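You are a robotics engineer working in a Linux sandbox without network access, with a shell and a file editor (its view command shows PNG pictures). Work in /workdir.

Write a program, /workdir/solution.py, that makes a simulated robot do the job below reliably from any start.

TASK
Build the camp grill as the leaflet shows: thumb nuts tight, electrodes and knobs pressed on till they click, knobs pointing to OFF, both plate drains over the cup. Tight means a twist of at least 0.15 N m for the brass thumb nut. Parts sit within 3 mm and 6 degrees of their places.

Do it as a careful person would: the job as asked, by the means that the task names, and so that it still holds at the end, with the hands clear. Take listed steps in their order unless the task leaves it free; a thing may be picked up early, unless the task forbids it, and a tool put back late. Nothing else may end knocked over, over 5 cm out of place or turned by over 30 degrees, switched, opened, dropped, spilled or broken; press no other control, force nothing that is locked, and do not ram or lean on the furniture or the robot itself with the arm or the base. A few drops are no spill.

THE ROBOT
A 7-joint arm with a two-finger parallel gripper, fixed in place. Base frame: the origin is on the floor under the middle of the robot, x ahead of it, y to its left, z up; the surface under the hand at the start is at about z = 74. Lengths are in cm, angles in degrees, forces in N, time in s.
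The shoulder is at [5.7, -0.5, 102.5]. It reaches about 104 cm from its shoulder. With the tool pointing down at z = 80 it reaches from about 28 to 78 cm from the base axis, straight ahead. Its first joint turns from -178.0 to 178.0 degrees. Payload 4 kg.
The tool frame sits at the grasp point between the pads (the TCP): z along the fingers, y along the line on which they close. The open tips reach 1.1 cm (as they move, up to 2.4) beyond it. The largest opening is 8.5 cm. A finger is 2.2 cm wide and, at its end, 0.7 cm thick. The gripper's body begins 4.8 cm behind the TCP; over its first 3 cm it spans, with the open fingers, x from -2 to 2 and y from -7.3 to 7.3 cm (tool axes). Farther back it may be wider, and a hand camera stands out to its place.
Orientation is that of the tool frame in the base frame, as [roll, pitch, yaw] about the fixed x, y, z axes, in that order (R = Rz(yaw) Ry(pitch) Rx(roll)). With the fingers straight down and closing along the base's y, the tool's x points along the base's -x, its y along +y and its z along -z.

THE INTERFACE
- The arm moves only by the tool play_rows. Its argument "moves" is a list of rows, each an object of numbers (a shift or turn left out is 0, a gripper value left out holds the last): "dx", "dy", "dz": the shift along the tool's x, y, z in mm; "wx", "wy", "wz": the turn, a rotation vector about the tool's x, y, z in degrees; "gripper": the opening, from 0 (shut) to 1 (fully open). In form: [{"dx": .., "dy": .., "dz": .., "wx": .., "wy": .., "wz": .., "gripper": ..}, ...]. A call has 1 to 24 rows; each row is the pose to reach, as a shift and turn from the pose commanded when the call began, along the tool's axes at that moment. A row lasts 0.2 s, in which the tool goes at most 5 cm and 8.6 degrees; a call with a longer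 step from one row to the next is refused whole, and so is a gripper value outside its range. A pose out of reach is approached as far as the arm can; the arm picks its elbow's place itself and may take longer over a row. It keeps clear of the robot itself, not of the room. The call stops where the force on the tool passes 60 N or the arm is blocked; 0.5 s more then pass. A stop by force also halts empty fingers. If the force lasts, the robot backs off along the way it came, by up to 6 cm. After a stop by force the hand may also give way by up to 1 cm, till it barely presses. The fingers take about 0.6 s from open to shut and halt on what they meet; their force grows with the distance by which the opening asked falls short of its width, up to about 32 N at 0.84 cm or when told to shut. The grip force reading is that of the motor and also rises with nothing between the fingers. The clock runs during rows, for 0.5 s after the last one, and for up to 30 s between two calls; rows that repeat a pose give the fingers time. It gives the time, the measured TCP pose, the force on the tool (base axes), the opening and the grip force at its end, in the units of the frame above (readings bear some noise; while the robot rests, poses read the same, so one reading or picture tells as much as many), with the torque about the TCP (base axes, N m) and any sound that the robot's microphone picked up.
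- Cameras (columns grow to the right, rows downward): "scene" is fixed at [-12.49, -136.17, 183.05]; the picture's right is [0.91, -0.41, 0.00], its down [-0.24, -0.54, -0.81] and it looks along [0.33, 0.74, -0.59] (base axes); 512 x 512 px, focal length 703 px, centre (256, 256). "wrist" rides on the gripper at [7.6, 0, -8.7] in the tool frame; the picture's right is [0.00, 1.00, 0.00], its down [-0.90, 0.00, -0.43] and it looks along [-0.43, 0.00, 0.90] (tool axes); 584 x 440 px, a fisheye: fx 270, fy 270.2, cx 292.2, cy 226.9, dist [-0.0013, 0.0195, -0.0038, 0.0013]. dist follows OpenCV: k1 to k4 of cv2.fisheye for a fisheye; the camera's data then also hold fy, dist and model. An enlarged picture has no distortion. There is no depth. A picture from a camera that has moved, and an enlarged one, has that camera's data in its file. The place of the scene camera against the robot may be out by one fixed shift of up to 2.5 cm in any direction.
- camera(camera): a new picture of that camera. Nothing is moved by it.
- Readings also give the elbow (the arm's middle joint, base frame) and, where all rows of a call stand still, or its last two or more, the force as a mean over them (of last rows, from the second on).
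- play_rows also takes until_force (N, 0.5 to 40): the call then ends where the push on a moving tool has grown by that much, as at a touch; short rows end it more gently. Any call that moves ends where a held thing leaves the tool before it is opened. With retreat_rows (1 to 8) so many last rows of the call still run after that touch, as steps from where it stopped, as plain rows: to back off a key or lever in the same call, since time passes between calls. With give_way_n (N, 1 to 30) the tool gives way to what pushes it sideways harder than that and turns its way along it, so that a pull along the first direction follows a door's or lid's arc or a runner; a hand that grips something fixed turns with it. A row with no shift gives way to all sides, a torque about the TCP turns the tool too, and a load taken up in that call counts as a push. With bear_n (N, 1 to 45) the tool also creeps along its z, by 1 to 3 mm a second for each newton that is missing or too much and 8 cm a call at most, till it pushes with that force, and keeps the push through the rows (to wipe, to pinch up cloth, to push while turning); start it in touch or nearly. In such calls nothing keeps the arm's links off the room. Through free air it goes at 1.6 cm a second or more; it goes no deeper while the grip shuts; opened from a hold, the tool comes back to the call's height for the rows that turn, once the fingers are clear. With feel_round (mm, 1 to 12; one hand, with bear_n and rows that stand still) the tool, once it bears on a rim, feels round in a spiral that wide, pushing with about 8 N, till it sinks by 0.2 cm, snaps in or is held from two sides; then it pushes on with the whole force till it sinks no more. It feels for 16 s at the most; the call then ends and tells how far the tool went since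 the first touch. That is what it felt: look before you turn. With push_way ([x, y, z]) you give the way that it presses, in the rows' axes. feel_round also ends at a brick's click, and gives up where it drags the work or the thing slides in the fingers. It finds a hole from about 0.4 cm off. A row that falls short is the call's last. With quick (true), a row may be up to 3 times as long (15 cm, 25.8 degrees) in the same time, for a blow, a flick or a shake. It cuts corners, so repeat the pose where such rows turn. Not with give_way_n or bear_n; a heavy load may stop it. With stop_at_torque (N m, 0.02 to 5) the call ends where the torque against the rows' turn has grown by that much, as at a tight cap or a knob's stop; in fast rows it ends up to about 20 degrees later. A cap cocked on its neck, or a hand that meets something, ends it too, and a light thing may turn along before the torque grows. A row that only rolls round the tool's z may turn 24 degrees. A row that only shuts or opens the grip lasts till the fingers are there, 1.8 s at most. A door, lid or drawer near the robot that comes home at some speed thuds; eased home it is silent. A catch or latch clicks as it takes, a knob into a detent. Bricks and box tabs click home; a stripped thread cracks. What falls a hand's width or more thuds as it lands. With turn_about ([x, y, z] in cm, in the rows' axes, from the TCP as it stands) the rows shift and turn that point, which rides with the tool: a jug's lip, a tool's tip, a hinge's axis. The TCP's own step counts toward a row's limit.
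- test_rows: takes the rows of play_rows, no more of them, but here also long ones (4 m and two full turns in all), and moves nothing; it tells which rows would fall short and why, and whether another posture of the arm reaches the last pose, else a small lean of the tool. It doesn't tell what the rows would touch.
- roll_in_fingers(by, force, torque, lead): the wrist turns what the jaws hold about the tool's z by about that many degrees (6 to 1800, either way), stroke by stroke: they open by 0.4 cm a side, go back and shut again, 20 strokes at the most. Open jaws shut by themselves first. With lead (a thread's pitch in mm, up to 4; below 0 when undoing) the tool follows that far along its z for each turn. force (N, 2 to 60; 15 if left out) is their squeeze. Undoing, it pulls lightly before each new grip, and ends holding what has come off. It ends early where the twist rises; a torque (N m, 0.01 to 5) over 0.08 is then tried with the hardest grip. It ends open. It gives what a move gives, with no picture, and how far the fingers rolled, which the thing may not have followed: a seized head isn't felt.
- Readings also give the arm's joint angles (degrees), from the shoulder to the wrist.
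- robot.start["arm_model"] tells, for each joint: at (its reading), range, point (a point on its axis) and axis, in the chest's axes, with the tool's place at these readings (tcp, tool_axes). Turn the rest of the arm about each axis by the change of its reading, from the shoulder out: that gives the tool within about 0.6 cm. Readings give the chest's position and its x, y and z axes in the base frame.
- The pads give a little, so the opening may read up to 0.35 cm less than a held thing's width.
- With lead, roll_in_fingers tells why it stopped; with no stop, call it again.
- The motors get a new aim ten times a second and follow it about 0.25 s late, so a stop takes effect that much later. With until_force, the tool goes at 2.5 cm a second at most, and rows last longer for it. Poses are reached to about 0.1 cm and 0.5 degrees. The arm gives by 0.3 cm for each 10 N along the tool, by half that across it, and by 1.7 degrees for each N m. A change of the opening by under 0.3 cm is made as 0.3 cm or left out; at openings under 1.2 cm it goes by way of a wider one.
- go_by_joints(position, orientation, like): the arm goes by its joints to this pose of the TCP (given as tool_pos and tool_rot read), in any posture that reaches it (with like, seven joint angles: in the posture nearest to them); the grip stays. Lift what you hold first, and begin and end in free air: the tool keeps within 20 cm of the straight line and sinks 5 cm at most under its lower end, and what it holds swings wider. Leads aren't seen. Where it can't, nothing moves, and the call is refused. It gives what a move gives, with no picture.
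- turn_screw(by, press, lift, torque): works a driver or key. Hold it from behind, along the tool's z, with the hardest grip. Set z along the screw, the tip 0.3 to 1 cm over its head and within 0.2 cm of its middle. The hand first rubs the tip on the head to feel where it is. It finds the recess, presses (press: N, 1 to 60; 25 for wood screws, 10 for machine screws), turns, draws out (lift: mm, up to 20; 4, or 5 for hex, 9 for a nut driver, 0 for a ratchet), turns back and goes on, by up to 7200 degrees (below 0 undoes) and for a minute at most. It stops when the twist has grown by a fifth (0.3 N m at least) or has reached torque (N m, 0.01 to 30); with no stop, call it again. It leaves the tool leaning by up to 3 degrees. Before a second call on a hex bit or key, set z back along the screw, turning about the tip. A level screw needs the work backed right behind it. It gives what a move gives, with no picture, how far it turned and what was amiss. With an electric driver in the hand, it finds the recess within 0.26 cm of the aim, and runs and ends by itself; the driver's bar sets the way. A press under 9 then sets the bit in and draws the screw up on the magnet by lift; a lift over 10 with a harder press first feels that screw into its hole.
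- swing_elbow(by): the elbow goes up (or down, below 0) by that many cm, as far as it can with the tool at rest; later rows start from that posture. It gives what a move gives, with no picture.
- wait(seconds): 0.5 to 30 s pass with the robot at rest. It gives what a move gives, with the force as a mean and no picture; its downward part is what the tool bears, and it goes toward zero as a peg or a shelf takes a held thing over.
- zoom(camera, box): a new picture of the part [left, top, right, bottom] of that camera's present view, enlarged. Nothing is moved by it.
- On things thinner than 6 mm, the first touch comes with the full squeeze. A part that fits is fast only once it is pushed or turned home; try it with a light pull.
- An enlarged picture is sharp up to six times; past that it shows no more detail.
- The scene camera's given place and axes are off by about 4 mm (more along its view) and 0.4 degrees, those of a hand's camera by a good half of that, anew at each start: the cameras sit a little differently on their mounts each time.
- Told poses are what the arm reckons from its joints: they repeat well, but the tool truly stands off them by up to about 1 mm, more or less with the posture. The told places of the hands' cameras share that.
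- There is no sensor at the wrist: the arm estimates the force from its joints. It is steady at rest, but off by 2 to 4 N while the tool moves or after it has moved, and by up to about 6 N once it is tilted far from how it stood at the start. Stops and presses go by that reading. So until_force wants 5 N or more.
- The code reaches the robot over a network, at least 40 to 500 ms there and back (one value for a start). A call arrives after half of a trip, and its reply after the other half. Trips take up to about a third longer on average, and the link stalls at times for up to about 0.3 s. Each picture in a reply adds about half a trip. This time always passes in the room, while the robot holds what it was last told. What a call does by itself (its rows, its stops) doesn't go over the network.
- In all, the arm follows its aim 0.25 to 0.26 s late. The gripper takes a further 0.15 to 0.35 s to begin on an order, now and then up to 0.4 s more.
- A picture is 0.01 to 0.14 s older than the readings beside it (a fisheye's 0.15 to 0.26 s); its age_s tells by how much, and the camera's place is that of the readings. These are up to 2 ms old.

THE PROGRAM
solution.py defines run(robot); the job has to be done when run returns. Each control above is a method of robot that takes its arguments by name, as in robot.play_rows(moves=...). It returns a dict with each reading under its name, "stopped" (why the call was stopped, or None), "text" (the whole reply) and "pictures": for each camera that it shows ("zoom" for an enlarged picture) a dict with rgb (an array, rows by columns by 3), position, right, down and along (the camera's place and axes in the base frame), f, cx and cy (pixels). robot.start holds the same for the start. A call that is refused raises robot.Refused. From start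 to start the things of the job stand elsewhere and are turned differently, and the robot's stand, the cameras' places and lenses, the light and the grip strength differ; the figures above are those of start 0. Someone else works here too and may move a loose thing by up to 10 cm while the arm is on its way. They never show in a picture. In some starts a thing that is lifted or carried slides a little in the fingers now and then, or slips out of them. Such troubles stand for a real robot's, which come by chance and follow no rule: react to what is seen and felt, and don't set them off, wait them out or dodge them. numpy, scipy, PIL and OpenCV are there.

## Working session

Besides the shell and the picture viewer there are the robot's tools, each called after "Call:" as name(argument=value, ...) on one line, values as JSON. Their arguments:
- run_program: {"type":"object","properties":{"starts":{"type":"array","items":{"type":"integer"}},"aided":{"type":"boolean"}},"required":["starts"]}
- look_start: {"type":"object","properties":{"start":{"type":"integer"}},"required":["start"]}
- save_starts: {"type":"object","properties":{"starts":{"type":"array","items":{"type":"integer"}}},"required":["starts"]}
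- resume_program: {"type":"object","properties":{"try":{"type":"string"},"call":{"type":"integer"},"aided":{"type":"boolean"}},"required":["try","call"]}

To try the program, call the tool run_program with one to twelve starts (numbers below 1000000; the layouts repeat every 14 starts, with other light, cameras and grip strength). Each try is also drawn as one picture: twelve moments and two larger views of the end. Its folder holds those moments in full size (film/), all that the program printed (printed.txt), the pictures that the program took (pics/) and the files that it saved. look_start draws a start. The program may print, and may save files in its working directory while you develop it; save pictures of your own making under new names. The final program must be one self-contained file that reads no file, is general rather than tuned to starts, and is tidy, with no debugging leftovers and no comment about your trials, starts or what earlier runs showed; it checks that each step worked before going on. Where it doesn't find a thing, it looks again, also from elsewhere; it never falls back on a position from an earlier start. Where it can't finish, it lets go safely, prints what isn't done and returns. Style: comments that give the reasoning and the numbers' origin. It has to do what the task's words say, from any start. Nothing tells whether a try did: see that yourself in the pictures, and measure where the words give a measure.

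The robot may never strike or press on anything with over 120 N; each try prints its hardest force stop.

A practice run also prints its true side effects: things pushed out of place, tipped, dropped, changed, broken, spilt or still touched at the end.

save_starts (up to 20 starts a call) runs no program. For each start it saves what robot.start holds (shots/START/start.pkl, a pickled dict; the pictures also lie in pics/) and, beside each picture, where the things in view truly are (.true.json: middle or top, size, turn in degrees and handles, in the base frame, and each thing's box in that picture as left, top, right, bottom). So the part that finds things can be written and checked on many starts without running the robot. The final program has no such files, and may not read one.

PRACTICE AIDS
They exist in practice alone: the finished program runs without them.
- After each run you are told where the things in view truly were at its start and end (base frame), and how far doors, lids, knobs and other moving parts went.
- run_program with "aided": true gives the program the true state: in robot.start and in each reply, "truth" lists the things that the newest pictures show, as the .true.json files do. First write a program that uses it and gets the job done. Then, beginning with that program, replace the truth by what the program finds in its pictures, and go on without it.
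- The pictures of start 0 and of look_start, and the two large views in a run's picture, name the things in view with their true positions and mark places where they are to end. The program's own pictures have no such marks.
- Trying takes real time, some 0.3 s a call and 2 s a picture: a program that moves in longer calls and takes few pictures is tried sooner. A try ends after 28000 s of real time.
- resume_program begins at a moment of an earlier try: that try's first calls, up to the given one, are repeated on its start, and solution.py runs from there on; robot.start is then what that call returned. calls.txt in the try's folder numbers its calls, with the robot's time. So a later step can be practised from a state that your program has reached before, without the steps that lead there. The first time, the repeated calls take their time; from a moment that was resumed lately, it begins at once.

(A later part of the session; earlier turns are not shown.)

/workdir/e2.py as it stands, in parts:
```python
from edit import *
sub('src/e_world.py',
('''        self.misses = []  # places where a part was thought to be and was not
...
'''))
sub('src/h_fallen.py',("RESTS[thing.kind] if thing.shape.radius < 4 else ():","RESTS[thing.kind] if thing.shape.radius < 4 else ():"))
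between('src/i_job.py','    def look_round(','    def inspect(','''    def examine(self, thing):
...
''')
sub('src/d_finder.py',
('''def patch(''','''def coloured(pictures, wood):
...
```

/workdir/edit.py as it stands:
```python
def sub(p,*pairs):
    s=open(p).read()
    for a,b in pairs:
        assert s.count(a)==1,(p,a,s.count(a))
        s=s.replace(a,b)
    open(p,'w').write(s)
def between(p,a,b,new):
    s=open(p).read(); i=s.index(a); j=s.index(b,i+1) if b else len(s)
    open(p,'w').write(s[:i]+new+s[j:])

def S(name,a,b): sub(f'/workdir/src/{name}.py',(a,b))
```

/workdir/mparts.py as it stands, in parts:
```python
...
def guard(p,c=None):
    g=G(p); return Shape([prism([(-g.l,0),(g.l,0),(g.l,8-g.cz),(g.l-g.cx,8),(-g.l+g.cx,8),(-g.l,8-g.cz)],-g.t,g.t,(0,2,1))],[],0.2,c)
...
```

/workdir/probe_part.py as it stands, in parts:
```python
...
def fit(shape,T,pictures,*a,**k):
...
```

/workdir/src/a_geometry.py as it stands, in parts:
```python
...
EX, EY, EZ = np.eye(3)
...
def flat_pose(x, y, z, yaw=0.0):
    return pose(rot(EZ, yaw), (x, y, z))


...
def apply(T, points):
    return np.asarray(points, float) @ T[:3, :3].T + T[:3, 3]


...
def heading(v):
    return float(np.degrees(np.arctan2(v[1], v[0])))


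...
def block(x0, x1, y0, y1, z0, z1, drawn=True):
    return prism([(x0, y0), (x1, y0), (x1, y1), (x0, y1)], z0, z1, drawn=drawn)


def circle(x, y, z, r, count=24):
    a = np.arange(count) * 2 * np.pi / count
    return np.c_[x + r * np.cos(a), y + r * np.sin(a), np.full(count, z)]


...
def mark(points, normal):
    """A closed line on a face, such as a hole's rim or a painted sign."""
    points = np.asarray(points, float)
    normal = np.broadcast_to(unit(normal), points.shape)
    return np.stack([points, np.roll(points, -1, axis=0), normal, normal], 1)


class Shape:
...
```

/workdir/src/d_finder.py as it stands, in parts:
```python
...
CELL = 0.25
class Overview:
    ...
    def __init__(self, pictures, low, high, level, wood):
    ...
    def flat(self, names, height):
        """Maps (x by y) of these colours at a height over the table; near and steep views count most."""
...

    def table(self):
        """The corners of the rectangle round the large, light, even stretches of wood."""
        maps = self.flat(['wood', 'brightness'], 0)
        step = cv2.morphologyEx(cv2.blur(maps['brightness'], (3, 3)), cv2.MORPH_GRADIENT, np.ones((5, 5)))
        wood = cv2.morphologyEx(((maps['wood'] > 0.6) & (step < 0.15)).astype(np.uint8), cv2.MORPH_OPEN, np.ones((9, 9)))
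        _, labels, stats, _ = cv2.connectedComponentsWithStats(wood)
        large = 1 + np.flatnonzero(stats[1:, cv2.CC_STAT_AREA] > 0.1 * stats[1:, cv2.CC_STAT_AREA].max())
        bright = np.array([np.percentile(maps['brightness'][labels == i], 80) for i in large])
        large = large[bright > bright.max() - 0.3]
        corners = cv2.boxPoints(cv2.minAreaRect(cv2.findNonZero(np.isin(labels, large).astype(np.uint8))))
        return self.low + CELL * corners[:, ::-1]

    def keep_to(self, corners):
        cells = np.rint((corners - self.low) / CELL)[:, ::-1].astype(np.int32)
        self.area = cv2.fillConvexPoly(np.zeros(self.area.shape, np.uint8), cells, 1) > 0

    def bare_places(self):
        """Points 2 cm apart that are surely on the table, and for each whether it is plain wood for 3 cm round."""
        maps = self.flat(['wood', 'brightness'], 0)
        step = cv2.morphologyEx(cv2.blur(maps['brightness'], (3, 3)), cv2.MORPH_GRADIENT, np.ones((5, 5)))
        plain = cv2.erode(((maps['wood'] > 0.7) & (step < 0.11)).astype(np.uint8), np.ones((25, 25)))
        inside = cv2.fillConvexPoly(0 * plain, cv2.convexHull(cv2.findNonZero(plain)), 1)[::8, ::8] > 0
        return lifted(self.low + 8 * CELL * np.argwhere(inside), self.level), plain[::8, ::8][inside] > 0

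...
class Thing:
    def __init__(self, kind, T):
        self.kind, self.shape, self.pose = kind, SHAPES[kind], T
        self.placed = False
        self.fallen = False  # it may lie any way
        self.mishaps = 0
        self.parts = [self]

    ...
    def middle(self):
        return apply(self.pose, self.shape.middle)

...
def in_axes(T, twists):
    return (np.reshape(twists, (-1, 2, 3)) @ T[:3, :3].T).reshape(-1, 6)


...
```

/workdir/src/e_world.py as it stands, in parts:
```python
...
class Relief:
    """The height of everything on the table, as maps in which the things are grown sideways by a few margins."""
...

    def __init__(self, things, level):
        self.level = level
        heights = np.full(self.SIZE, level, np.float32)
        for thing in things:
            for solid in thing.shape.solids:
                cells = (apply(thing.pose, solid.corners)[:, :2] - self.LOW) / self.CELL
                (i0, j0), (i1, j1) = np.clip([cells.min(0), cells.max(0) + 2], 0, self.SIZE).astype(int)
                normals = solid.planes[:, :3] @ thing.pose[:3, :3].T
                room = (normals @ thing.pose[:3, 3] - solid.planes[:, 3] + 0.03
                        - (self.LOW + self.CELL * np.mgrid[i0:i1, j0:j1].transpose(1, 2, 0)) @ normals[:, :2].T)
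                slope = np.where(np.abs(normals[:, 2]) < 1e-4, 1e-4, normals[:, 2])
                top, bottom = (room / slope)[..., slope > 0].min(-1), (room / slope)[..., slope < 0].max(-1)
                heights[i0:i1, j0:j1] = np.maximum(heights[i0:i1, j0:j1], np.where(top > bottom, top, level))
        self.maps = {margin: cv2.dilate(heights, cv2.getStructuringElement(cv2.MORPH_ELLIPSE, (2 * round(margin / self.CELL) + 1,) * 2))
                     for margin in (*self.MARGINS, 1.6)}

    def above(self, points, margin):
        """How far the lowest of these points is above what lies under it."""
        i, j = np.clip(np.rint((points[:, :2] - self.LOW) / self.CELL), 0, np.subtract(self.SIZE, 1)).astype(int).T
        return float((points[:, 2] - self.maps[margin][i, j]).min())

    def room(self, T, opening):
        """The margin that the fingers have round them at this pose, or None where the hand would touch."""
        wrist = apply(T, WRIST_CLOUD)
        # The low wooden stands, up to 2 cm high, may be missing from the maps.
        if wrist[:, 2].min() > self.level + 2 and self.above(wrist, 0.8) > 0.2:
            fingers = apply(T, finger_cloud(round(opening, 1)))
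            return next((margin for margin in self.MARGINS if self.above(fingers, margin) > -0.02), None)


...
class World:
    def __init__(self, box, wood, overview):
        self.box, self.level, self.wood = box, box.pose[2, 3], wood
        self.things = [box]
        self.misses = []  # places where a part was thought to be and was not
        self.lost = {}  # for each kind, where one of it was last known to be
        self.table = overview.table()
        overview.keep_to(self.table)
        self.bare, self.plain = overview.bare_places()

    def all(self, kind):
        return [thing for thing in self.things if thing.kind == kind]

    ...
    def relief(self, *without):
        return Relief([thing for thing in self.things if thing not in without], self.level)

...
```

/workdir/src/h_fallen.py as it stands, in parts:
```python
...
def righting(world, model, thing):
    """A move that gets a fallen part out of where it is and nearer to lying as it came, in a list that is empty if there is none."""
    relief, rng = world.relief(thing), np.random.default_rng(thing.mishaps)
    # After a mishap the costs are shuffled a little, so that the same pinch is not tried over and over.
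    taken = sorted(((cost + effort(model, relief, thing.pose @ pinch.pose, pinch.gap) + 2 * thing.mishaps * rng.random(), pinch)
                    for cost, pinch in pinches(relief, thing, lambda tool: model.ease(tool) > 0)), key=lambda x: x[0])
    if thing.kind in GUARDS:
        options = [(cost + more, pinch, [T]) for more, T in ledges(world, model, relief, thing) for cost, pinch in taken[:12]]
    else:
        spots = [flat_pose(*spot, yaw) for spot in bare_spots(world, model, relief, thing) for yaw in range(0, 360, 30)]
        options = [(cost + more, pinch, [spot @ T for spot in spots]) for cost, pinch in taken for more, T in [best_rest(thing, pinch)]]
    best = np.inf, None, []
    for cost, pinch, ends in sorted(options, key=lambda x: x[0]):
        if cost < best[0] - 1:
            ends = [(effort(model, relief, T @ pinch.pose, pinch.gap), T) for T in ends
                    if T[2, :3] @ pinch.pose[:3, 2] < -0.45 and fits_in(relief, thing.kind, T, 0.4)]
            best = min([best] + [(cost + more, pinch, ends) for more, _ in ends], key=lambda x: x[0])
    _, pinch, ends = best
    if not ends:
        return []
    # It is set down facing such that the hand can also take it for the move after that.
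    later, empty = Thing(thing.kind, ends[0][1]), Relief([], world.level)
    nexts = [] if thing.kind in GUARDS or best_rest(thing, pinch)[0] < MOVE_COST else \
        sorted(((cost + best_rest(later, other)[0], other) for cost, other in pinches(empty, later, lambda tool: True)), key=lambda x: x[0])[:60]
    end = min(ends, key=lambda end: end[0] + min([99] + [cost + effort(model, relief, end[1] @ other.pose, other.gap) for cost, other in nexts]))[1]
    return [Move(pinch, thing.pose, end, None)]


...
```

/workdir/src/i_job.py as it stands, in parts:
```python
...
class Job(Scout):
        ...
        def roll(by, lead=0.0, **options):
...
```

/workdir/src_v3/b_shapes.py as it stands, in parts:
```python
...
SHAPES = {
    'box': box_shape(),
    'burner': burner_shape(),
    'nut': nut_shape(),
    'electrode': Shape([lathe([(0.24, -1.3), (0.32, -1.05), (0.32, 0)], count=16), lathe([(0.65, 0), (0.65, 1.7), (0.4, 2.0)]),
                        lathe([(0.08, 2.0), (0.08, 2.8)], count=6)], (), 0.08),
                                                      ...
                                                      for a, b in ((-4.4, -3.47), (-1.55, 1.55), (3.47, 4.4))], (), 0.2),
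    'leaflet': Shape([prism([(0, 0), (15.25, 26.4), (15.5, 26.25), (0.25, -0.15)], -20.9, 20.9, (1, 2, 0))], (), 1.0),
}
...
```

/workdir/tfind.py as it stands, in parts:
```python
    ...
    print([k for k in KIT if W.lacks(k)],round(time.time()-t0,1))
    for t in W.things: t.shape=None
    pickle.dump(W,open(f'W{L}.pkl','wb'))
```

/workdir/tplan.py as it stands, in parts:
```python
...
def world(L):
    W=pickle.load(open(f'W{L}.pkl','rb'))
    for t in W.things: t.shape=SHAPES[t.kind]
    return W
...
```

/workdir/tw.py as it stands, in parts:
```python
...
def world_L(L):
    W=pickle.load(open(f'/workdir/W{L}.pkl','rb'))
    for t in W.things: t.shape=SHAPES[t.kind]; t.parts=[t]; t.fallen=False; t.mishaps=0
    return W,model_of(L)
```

```bash
cd /workdir
cat > e5.py <<'EOF'
from edit import *
# table outline
between('src/d_finder.py', '    def table(self):', '    def keep_to', '''    def even_wood(self, share, step):
        maps = self.flat(['wood', 'brightness'], 0)
        steps = cv2.morphologyEx(cv2.blur(maps['brightness'], (3, 3)), cv2.MORPH_GRADIENT, np.ones((5, 5)))
        return ((maps['wood'] > share) & (steps < step)).astype(np.uint8)

    def table(self, middle):
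        """The corners of the rectangle round the stretches of wood about a point; any that make it deeper than 80 cm are floor."""
        _, labels, stats, _ = cv2.connectedComponentsWithStats(cv2.morphologyEx(self.even_wood(0.6, 0.15), cv2.MORPH_OPEN, np.ones((9, 9))))
        large = 1 + np.flatnonzero(stats[1:, cv2.CC_STAT_AREA] > 300 / CELL ** 2)
        points = np.zeros((0, 2), np.float32)
        for more in sorted((np.float32(self.low + CELL * (np.argwhere(labels == i) + 0.5)) for i in large),
                           key=lambda more: np.linalg.norm(more - middle[:2], axis=1).min()):
            if not len(points) or (np.sort(cv2.minAreaRect(np.r_[points, more])[1]) < (80, 140)).all():
                points = np.r_[points, more]
        return cv2.boxPoints(cv2.minAreaRect(points)).astype(float)

''')
S('d_finder', """        maps = self.flat(['wood', 'brightness'], 0)
        step = cv2.morphologyEx(cv2.blur(maps['brightness'], (3, 3)), cv2.MORPH_GRADIENT, np.ones((5, 5)))
        plain = cv2.erode(((maps['wood'] > 0.7) & (step < 0.11)).astype(np.uint8), np.ones((25, 25)))
""", """        plain = cv2.erode(self.even_wood(0.7, 0.11), np.ones((25, 25)))
""")
S('b_shapes', """    'leaflet': Shape(""", """    'table edge': Shape([], [mark([(-60, 0, 0), (60, 0, 0)], EZ)], 1.0),
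    'leaflet': Shape(""")
S('b_shapes', "Shape([], [mark([(-60, 0, 0), (60, 0, 0)], EZ)], 1.0)", "Shape([block(-60, 60, 0, 5, -0.1, -0.05, drawn=False)], [mark([(-60, 0, 0), (60, 0, 0)], EZ)], 1.0)")
S('e_world', """        self.table = overview.table()
        overview.keep_to(self.table)
        self.bare, self.plain = overview.bare_places()
""", """        self.table = overview.table(box.middle)
        overview.keep_to(self.table)
        self.bare, self.plain = overview.bare_places()
        # The middle of the table's edge on the robot's side, with y inward.
        near_side = min((self.table + np.roll(self.table, 1, axis=0)) / 2, key=np.linalg.norm)
        self.edge = flat_pose(*near_side, self.level, heading(self.table.mean(0) - near_side) - 90)
        self.edge = fit(SHAPES['table edge'], self.edge, overview.pictures, in_axes(self.edge, [(0, 0.4, 0, 0, 0, 0), (0, 0, 0, 0, 0, 0.4)]))[0]
""")
S('e_world', "return Relief([thing for thing in self.things if thing not in without], self.level)", "return Relief([thing for thing in self.things if thing not in without], self.edge)")
S('e_world', """    def __init__(self, things, level):
        self.level = level
        heights = np.full(self.SIZE, level, np.float32)
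""", """    def __init__(self, things, edge):
        self.level = level = edge[2, 3]
        heights = np.full(self.SIZE, level, np.float32)
        # In front of the table there is open air, but for the robot's stand, whose corners are 22 cm from its middle.
        air = apply(edge, [(-68, 0, 0), (68, 0, 0), (68, -45, 0), (-68, -45, 0)])
        cv2.fillConvexPoly(heights, np.int32(self.cells(air)[:, ::-1]), level - 20)
        cv2.circle(heights, self.cells(np.zeros(2))[::-1].tolist(), round(28 / self.CELL), level, -1)
""")
S('e_world', "np.where(top > bottom, top, level))", "np.where(top > bottom, top, 0))")
between('src/e_world.py', '    def above(self, points, margin):', '    def room(', '''    def cells(self, points):
        return np.clip(np.rint((points[..., :2] - self.LOW) / self.CELL), 0, np.subtract(self.SIZE, 1)).astype(int)

    def under(self, points, margin):
        cells = self.cells(points)
        return self.maps[margin][cells[..., 0], cells[..., 1]]

    def above(self, points, margin):
        """How far the lowest of these points is above what lies under it."""
        return float((points[:, 2] - self.under(points, margin)).min(initial=99))

''')
S('e_world', "        if wrist[:, 2].min() > self.level + 2 and self.above(wrist, 0.8) > 0.2:", "        if self.above(wrist[wrist[:, 2] < self.level + 2], 0.8) > 5 and self.above(wrist, 0.8) > 0.2:")
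S('h_fallen', "Relief([], world.level)", "Relief([], world.edge)")
EOF
PYTHONPATH=. python3 e5.py && sed -i 's/    for t in W.things: t.shape=None/    e=W.edge; c=W.table; print("   edge %.2f yaw %.2f"%((e[:2,3]-(5.7,0))@e[:2,1],heading(e[:3,1])),np.sort(np.linalg.norm(c[[1,3]]-c[0],axis=1)).round(1))\n&/' tfind.py && (python3 tfind.py 0 1 2 3 4 5 6 > o1.txt & python3 tfind.py 7 8 9 10 11 12 13 > o2.txt; wait; cat o1.txt o2.txt | sed -E 's/ [a-z]{3} 0\.[0-9]+//g')
```

```text
0 [] 23.6
   edge 16.38 [ 70.5 129.8]
1 [] 21.8
   edge 27.83 yaw 45.00 [ 70.5 130.1]
2 [] 22.6
   edge 21.28 [ 70.3 129.8]
3 [] 22.0
   edge 16.23 yaw -0.06 [ 70.2 129.5]
4 [] 21.2
   edge 16.39 yaw -0.01 [ 70.5 129.8]
5 [] 20.9
   edge 28.04 yaw 44.93 [ 70.5 129.8]
6 [] 19.1
   edge 26.38 [ 71.  129.8]
7 [] 21.8
   edge 21.24 [ 70.3 129.3]
8 [] 21.8
   edge 21.35 [ 70.6 129.8]
9 [back guard 1.2 -1][side guard 1.0 -1][side guard 1.0 -1][electrode 1.4 -178][] 21.9
   edge 26.50 [ 70.5 129.5]
10 [burner 0.7 5][nut 0.1 -14][] 21.9
   edge 16.33 yaw -0.02 [ 71. 130.]
11 [] 21.0
   edge 21.53 [ 70.8 130. ]
12 [] 20.4
   edge 16.49 [ 70.5 129.7]
13 [nut 0.3 -25][] 18.9
   edge 27.97 yaw 44.74 [ 71.1 129.6]
```

```bash
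cd /workdir && wc -l src/*.py
```

```text
   406 src/a_geometry.py
   159 src/b_shapes.py
   176 src/c_arm.py
   312 src/d_finder.py
   194 src/e_world.py
   179 src/f_plans.py
   186 src/g_search.py
   164 src/h_fallen.py
   646 src/i_job.py
    17 src/z_run.py
  2439 total
```

```bash
cd /workdir && cat src/h_fallen.py
```

```text
# ---------------------------------------------------------------- setting a fallen part right

def across(point, width, axis=EZ, step=10):
    """Pinches on a round part, all about its axis."""
    return [(point, rot(axis, turn) @ EX, width, 0) for turn in range(0, 180, step)]


# Where a part can be pinched, however it lies: the middle between the pads, the closing line, the width, and a cost.
PINCHES = {
    'nut': across((0, 0, 1.35), 2.27, step=30) + [((0, 0, 1.0), EZ, 2.0, 1)],
    'knob': across((0, 0, 0.5), 3.82) + [((0, 0, 2.25), EX, 1.14, 1), ((0, 0, 1.375), EZ, 2.75, 1)],
    'electrode': across((0, 0, 0.85), 1.3) + [((0, 0, 0.35), EZ, 3.3, 3)],
    'burner': [(*pinch[:3], abs(y + 0.9) / 2) for y in (-0.9, -3.5, 1.8, -6) for pinch in across((0, y, 0), 1.8, EY)],
    'tent': [pinch for y in (0, -2, 2, -3.8, 3.8) for pinch in [((0, y, 0.6), EX, 4.82, abs(y) / 2)] +
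             [((s * 2.31, y, 0.4), EX, 0.2, 3 + abs(y) / 2) for s in (-1, 1)] + [((s * 1.2, y, 1.51), (s * 0.41, 0, 0.91), 0.2, 3) for s in (-1, 1)]],
    'cup': [((0, 0, z), axis, width, abs(z - 1.8)) for z in (1.8, 2.6, 1.0) for axis, width in ((EX, 5.6), (EY, 3.8))] +
           [(s * half * axis + 2.8 * EZ, axis, 0.28, 2) for s in (-1, 1) for axis, half in ((EX, 2.66), (EY, 1.76))],
    **{kind: [((x, 0, 4), EZ, 8.0, abs(x)) for x in (0, -1.5, 1.5, -3, 3)] for kind in GUARDS},
}
# The ways in which a part can rest: one of its axes and that axis's angle from upright; by how many degrees it may be off when it is
# let go; and how many more moves it then takes till it lies as it came. The hand turns a part by little over a quarter turn in one move.
RESTS = {
    'nut': [(EZ, 0, 10, 0), (EZ, 90, 15, 1), (EZ, 180, 20, 2)],
    'knob': [(EZ, 0, 35, 0), (EZ, 135, 15, 1.2), (EZ, 90, 8, 1), (EZ, 180, 8, 2)],
    'electrode': [(EZ, 90, 25, 0)],
    'burner': [(EZ, 0, 12, 0), (EY, 0, 1.5, 1), (EY, 90, 10, 2)],
    'tent': [(EZ, 0, 25, 0), (EY, 0, 2.5, 1), (-EY, 0, 2.5, 1), (EZ, 157, 35, 2)],
    'cup': [(EZ, 0, 15, 0), (EZ, 180, 15, 2)] + [(s * axis, 0, 15, 1) for s in (-1, 1) for axis in (EX, EY)],
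}
ATTITUDES = np.array([rot(EX, roll) @ hand_down(0) @ rot(EY, lean) for roll in np.arange(-30, 31, 1.5) for lean in np.arange(-45, 61, 1.5)])
MOVE_COST = 20


class Pinch:
    """A grasp made to measure for a part as it lies."""

    def __init__(self, T, width, slack):
        self.pose, self.width, self.gap = T, width, round(min(width + slack, FULL_OPENING), 1)


def steadied(thing):
    """A small part's tilt is seen only to some 6 degrees; so one that is that near to a way of resting is taken to rest so."""
    T = thing.pose
    for axis, tilt, _, _ in RESTS[thing.kind] if thing.shape.radius < 4 else ():
        own = T[:3, :3] @ axis
        if 0 < abs(angle(own, EZ) - tilt) < 8:
            T = turned(T, rot(np.cross(own, EZ), angle(own, EZ) - tilt), thing.middle)
    # An electrode is round, so any side of it may be taken for its top.
    return T @ flat_pose(0, 0, 0, heading(T[2]) + 90) if thing.kind == 'electrode' else T


def pinches(relief, thing, in_reach):
    """Each way to take a part as it lies, as (cost, pinch), with the pads as far onto it as there is room for."""
    # Rubber pads still hold a round part when they stop an eighth of its width short of its middle.
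    fits = sorted(itertools.product((0.9, 0.6, 0.3, 0.1, -0.12), (0, -0.5, 0.5), (0.9, 0.5)), key=lambda x: 2 * abs(x[1]) - 3 * x[0] - 3 * x[2])

    def clear(pinch):
        tool, points = thing.pose @ pinch.pose, np.r_[finger_cloud(pinch.gap), WRIST_CLOUD]
        return relief.above(apply(tool, finger_cloud(round(pinch.width, 1))), 0.0) > 0.03 and \
            all(relief.room(T, pinch.gap) is not None for T in (tool, backed(tool))) and \
            all(thing.shape.gap(apply(pinch.pose, points - back * EZ)).min() > 0.12 for back in np.linspace(0, RUN_UP, 4))

    for (point, axis, width, extra), side in itertools.product(PINCHES.get(thing.kind, ()), (-1, 1)):
        y = side * thing.pose[:3, :3] @ unit(axis)
        down = unit(y[2] * y - EZ)
        for z in [rot(y, lean) @ down for lean in np.arange(-45, 61, 7.5)] if abs(y[2]) < 0.7 else ():
            R = np.c_[np.cross(y, z), y, z]
            for depth, aside, slack in fits if in_reach(pose(R, thing.middle - tip(width) * z)) else ():
                depth *= min(width, 4) if depth < 0 else 1
                pinch = Pinch(inv(thing.pose) @ pose(R, apply(thing.pose, point) + R @ (aside, 0, depth - tip(width))), width, slack)
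                if (depth > 0 or 1 < width < 5) and clear(pinch):
                    yield extra + 2 * abs(aside) + 3 * (1.8 - depth - slack) + 20 * max(0, -depth) + 6 * abs(y[2]) + angle(z, -EZ) / 30, pinch
                    break


@functools.lru_cache(16)
def hand_depths(opening):
    """How far the hand needs room under the TCP in each of the ATTITUDES."""
    return np.maximum(0.1 - (finger_cloud(opening) @ ATTITUDES[:, 2].T).min(0), 2.1 - (WRIST_CLOUD @ ATTITUDES[:, 2].T).min(0))


def best_rest(thing, pinch):
    """How a part that is held so is best set down: the cost, and its pose over the origin. It may have to fall the last 1 cm."""
    ups = ATTITUDES[:, 2] @ pinch.pose[:3, :3].T
    depths = -((thing.shape.corners - pinch.pose[:3, 3]) @ ups.T).min(0)
    fall = (hand_depths(pinch.gap) - depths).clip(0)
    costs = np.full(len(ups), np.inf)
    for axis, tilt, play, moves in RESTS[thing.kind]:
        off = np.abs(np.degrees(np.arccos((ups @ axis).clip(-1, 1))) - tilt) / play
        costs = np.minimum(costs, np.where((off < 1) & (fall < 1), MOVE_COST * moves + 4 * off + 4 * fall + 3 * (1 + ATTITUDES[:, 2, 2]), np.inf))
    i = costs.argmin()
    T = pose(ATTITUDES[i], (depths[i] + fall[i]) * EZ) @ inv(pinch.pose)
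    return costs[i], shifted(T, -apply(T, thing.shape.middle) * (1, 1, 0))


def ledges(world, model, relief, guard):
    """A guard is fitted by its faces. For that, one that lies flat is laid over a corner of the plates, with its top edge jutting out."""
    found = []
    for side, (y, inward), slant in itertools.product((-1, 1), ((-6.0, 1), (11.4, -1)), (0, 20, 40)):
        T = world.box.pose @ flat_pose(side * 14.2, y + 1.1 * inward, RIM_TOP + 2.05, -side * (90 + inward * slant)) @ pose(rot(EX, -90), -4 * EY)
        taken = holds(model, relief, guard.kind, T, fallen=True)
        if 0 in taken and fits_in(relief, guard.kind, T, 0.4):
            found += [(taken[0][0], T @ half) for half in HALF_TURNS]
    return found


def righting(world, model, thing):
    """A move that gets a fallen part out of where it is and nearer to lying as it came, in a list that is empty if there is none."""
    relief, rng = world.relief(thing), np.random.default_rng(thing.mishaps)
    # After a mishap the costs are shuffled a little, so that the same pinch is not tried over and over.
    taken = sorted(((cost + effort(model, relief, thing.pose @ pinch.pose, pinch.gap) + 2 * thing.mishaps * rng.random(), pinch)
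                    for cost, pinch in pinches(relief, thing, lambda tool: model.ease(tool) > 0)), key=lambda x: x[0])
    if thing.kind in GUARDS:
        options = [(cost + more, pinch, [T]) for more, T in ledges(world, model, relief, thing) for cost, pinch in taken[:12]]
    else:
        spots = [flat_pose(*spot, yaw) for spot in bare_spots(world, model, relief, thing) for yaw in range(0, 360, 30)]
        options = [(cost + more, pinch, [spot @ T for spot in spots]) for cost, pinch in taken for more, T in [best_rest(thing, pinch)]]
    best = np.inf, None, []
    for cost, pinch, ends in sorted(options, key=lambda x: x[0]):
        if cost < best[0] - 1:
            ends = [(effort(model, relief, T @ pinch.pose, pinch.gap), T) for T in ends
                    if T[2, :3] @ pinch.pose[:3, 2] < -0.45 and fits_in(relief, thing.kind, T, 0.4)]
            best = min([best] + [(cost + more, pinch, ends) for more, _ in ends], key=lambda x: x[0])
    _, pinch, ends = best
    if not ends:
        return []
    # It is set down facing such that the hand can also take it for the move after that.
    later, empty = Thing(thing.kind, ends[0][1]), Relief([], world.edge)
    nexts = [] if thing.kind in GUARDS or best_rest(thing, pinch)[0] < MOVE_COST else \
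        sorted(((cost + best_rest(later, other)[0], other) for cost, other in pinches(empty, later, lambda tool: True)), key=lambda x: x[0])[:60]
    end = min(ends, key=lambda end: end[0] + min([99] + [cost + effort(model, relief, end[1] @ other.pose, other.gap) for cost, other in nexts]))[1]
    return [Move(pinch, thing.pose, end, None)]


def shove(world, model, thing):
    """For a part that the hand cannot get round: where to press on it with shut fingertips, and the stroke that draws it into the open."""
    relief, whole, rng = world.relief(thing), world.relief(), np.random.default_rng(thing.mishaps)
    points, tips = apply(thing.pose, thing_cloud(thing.kind)), finger_cloud(0.0)
    bearing, presses = heading(thing.middle - model.column), []
    for point, turn, lean in itertools.product(thing.middle + lattice(0.2 * thing.shape.radius, *[0.6 * thing.shape.radius] * 2, 0),
                                               range(-150, 151, 30), (0, 20, 40)):
        R = rot(EZ, bearing) @ rot(EY, -lean) @ hand_down(turn)
        T = pose(R, point - tip(0) * R[:, 2])
        T = shifted(T, -whole.above(apply(T, tips), 0.0) * EZ)
        if relief.above(apply(T, tips), 0.4) > 0.1 and thing.shape.gap(apply(inv(thing.pose) @ T, tips[tips[:, 2] > 1.5])).min() < 0.3:
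            off_middle = np.linalg.norm(point - thing.middle) / thing.shape.radius
            presses.append((8 * off_middle + lean / 10 + effort(model, relief, T, 0.0) + 2 * thing.mishaps * rng.random(), T))
    presses, strokes = [T for cost, T in sorted(presses, key=lambda x: x[0]) if np.isfinite(cost)], []
    sunk = min(0, relief.above(points, 0.0)) - 0.3
    for far, way in itertools.product((2.5, 5, 8, 12), rng.permutation(12) * 30):
        stages = np.outer(np.arange(0.5, far + 0.1, 0.5), towards(way))
        if world.on_table(thing.middle + stages[-1], -4) and all(relief.above(points + by, 0.0) > sunk for by in stages):
            strokes += itertools.islice(((T, stages[-1]) for T in presses[:40]
                                         if all(np.isfinite(effort(model, relief, shifted(T, by), 0.0)) for by in stages[::-2])), 1)

    def opens_up(by):
        later = Thing(thing.kind, shifted(thing.pose, 0.7 * by))  # it lags behind the fingers
        return any(pinches(relief, later, lambda tool: model.ease(tool) > 0)) or holds(model, relief, thing.kind, later.pose, fallen=True)

    if not strokes:
        raise Trouble(f'the hand cannot get at the {thing.kind}')
    return next((stroke for stroke in strokes if opens_up(stroke[1])), strokes[-1])
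```

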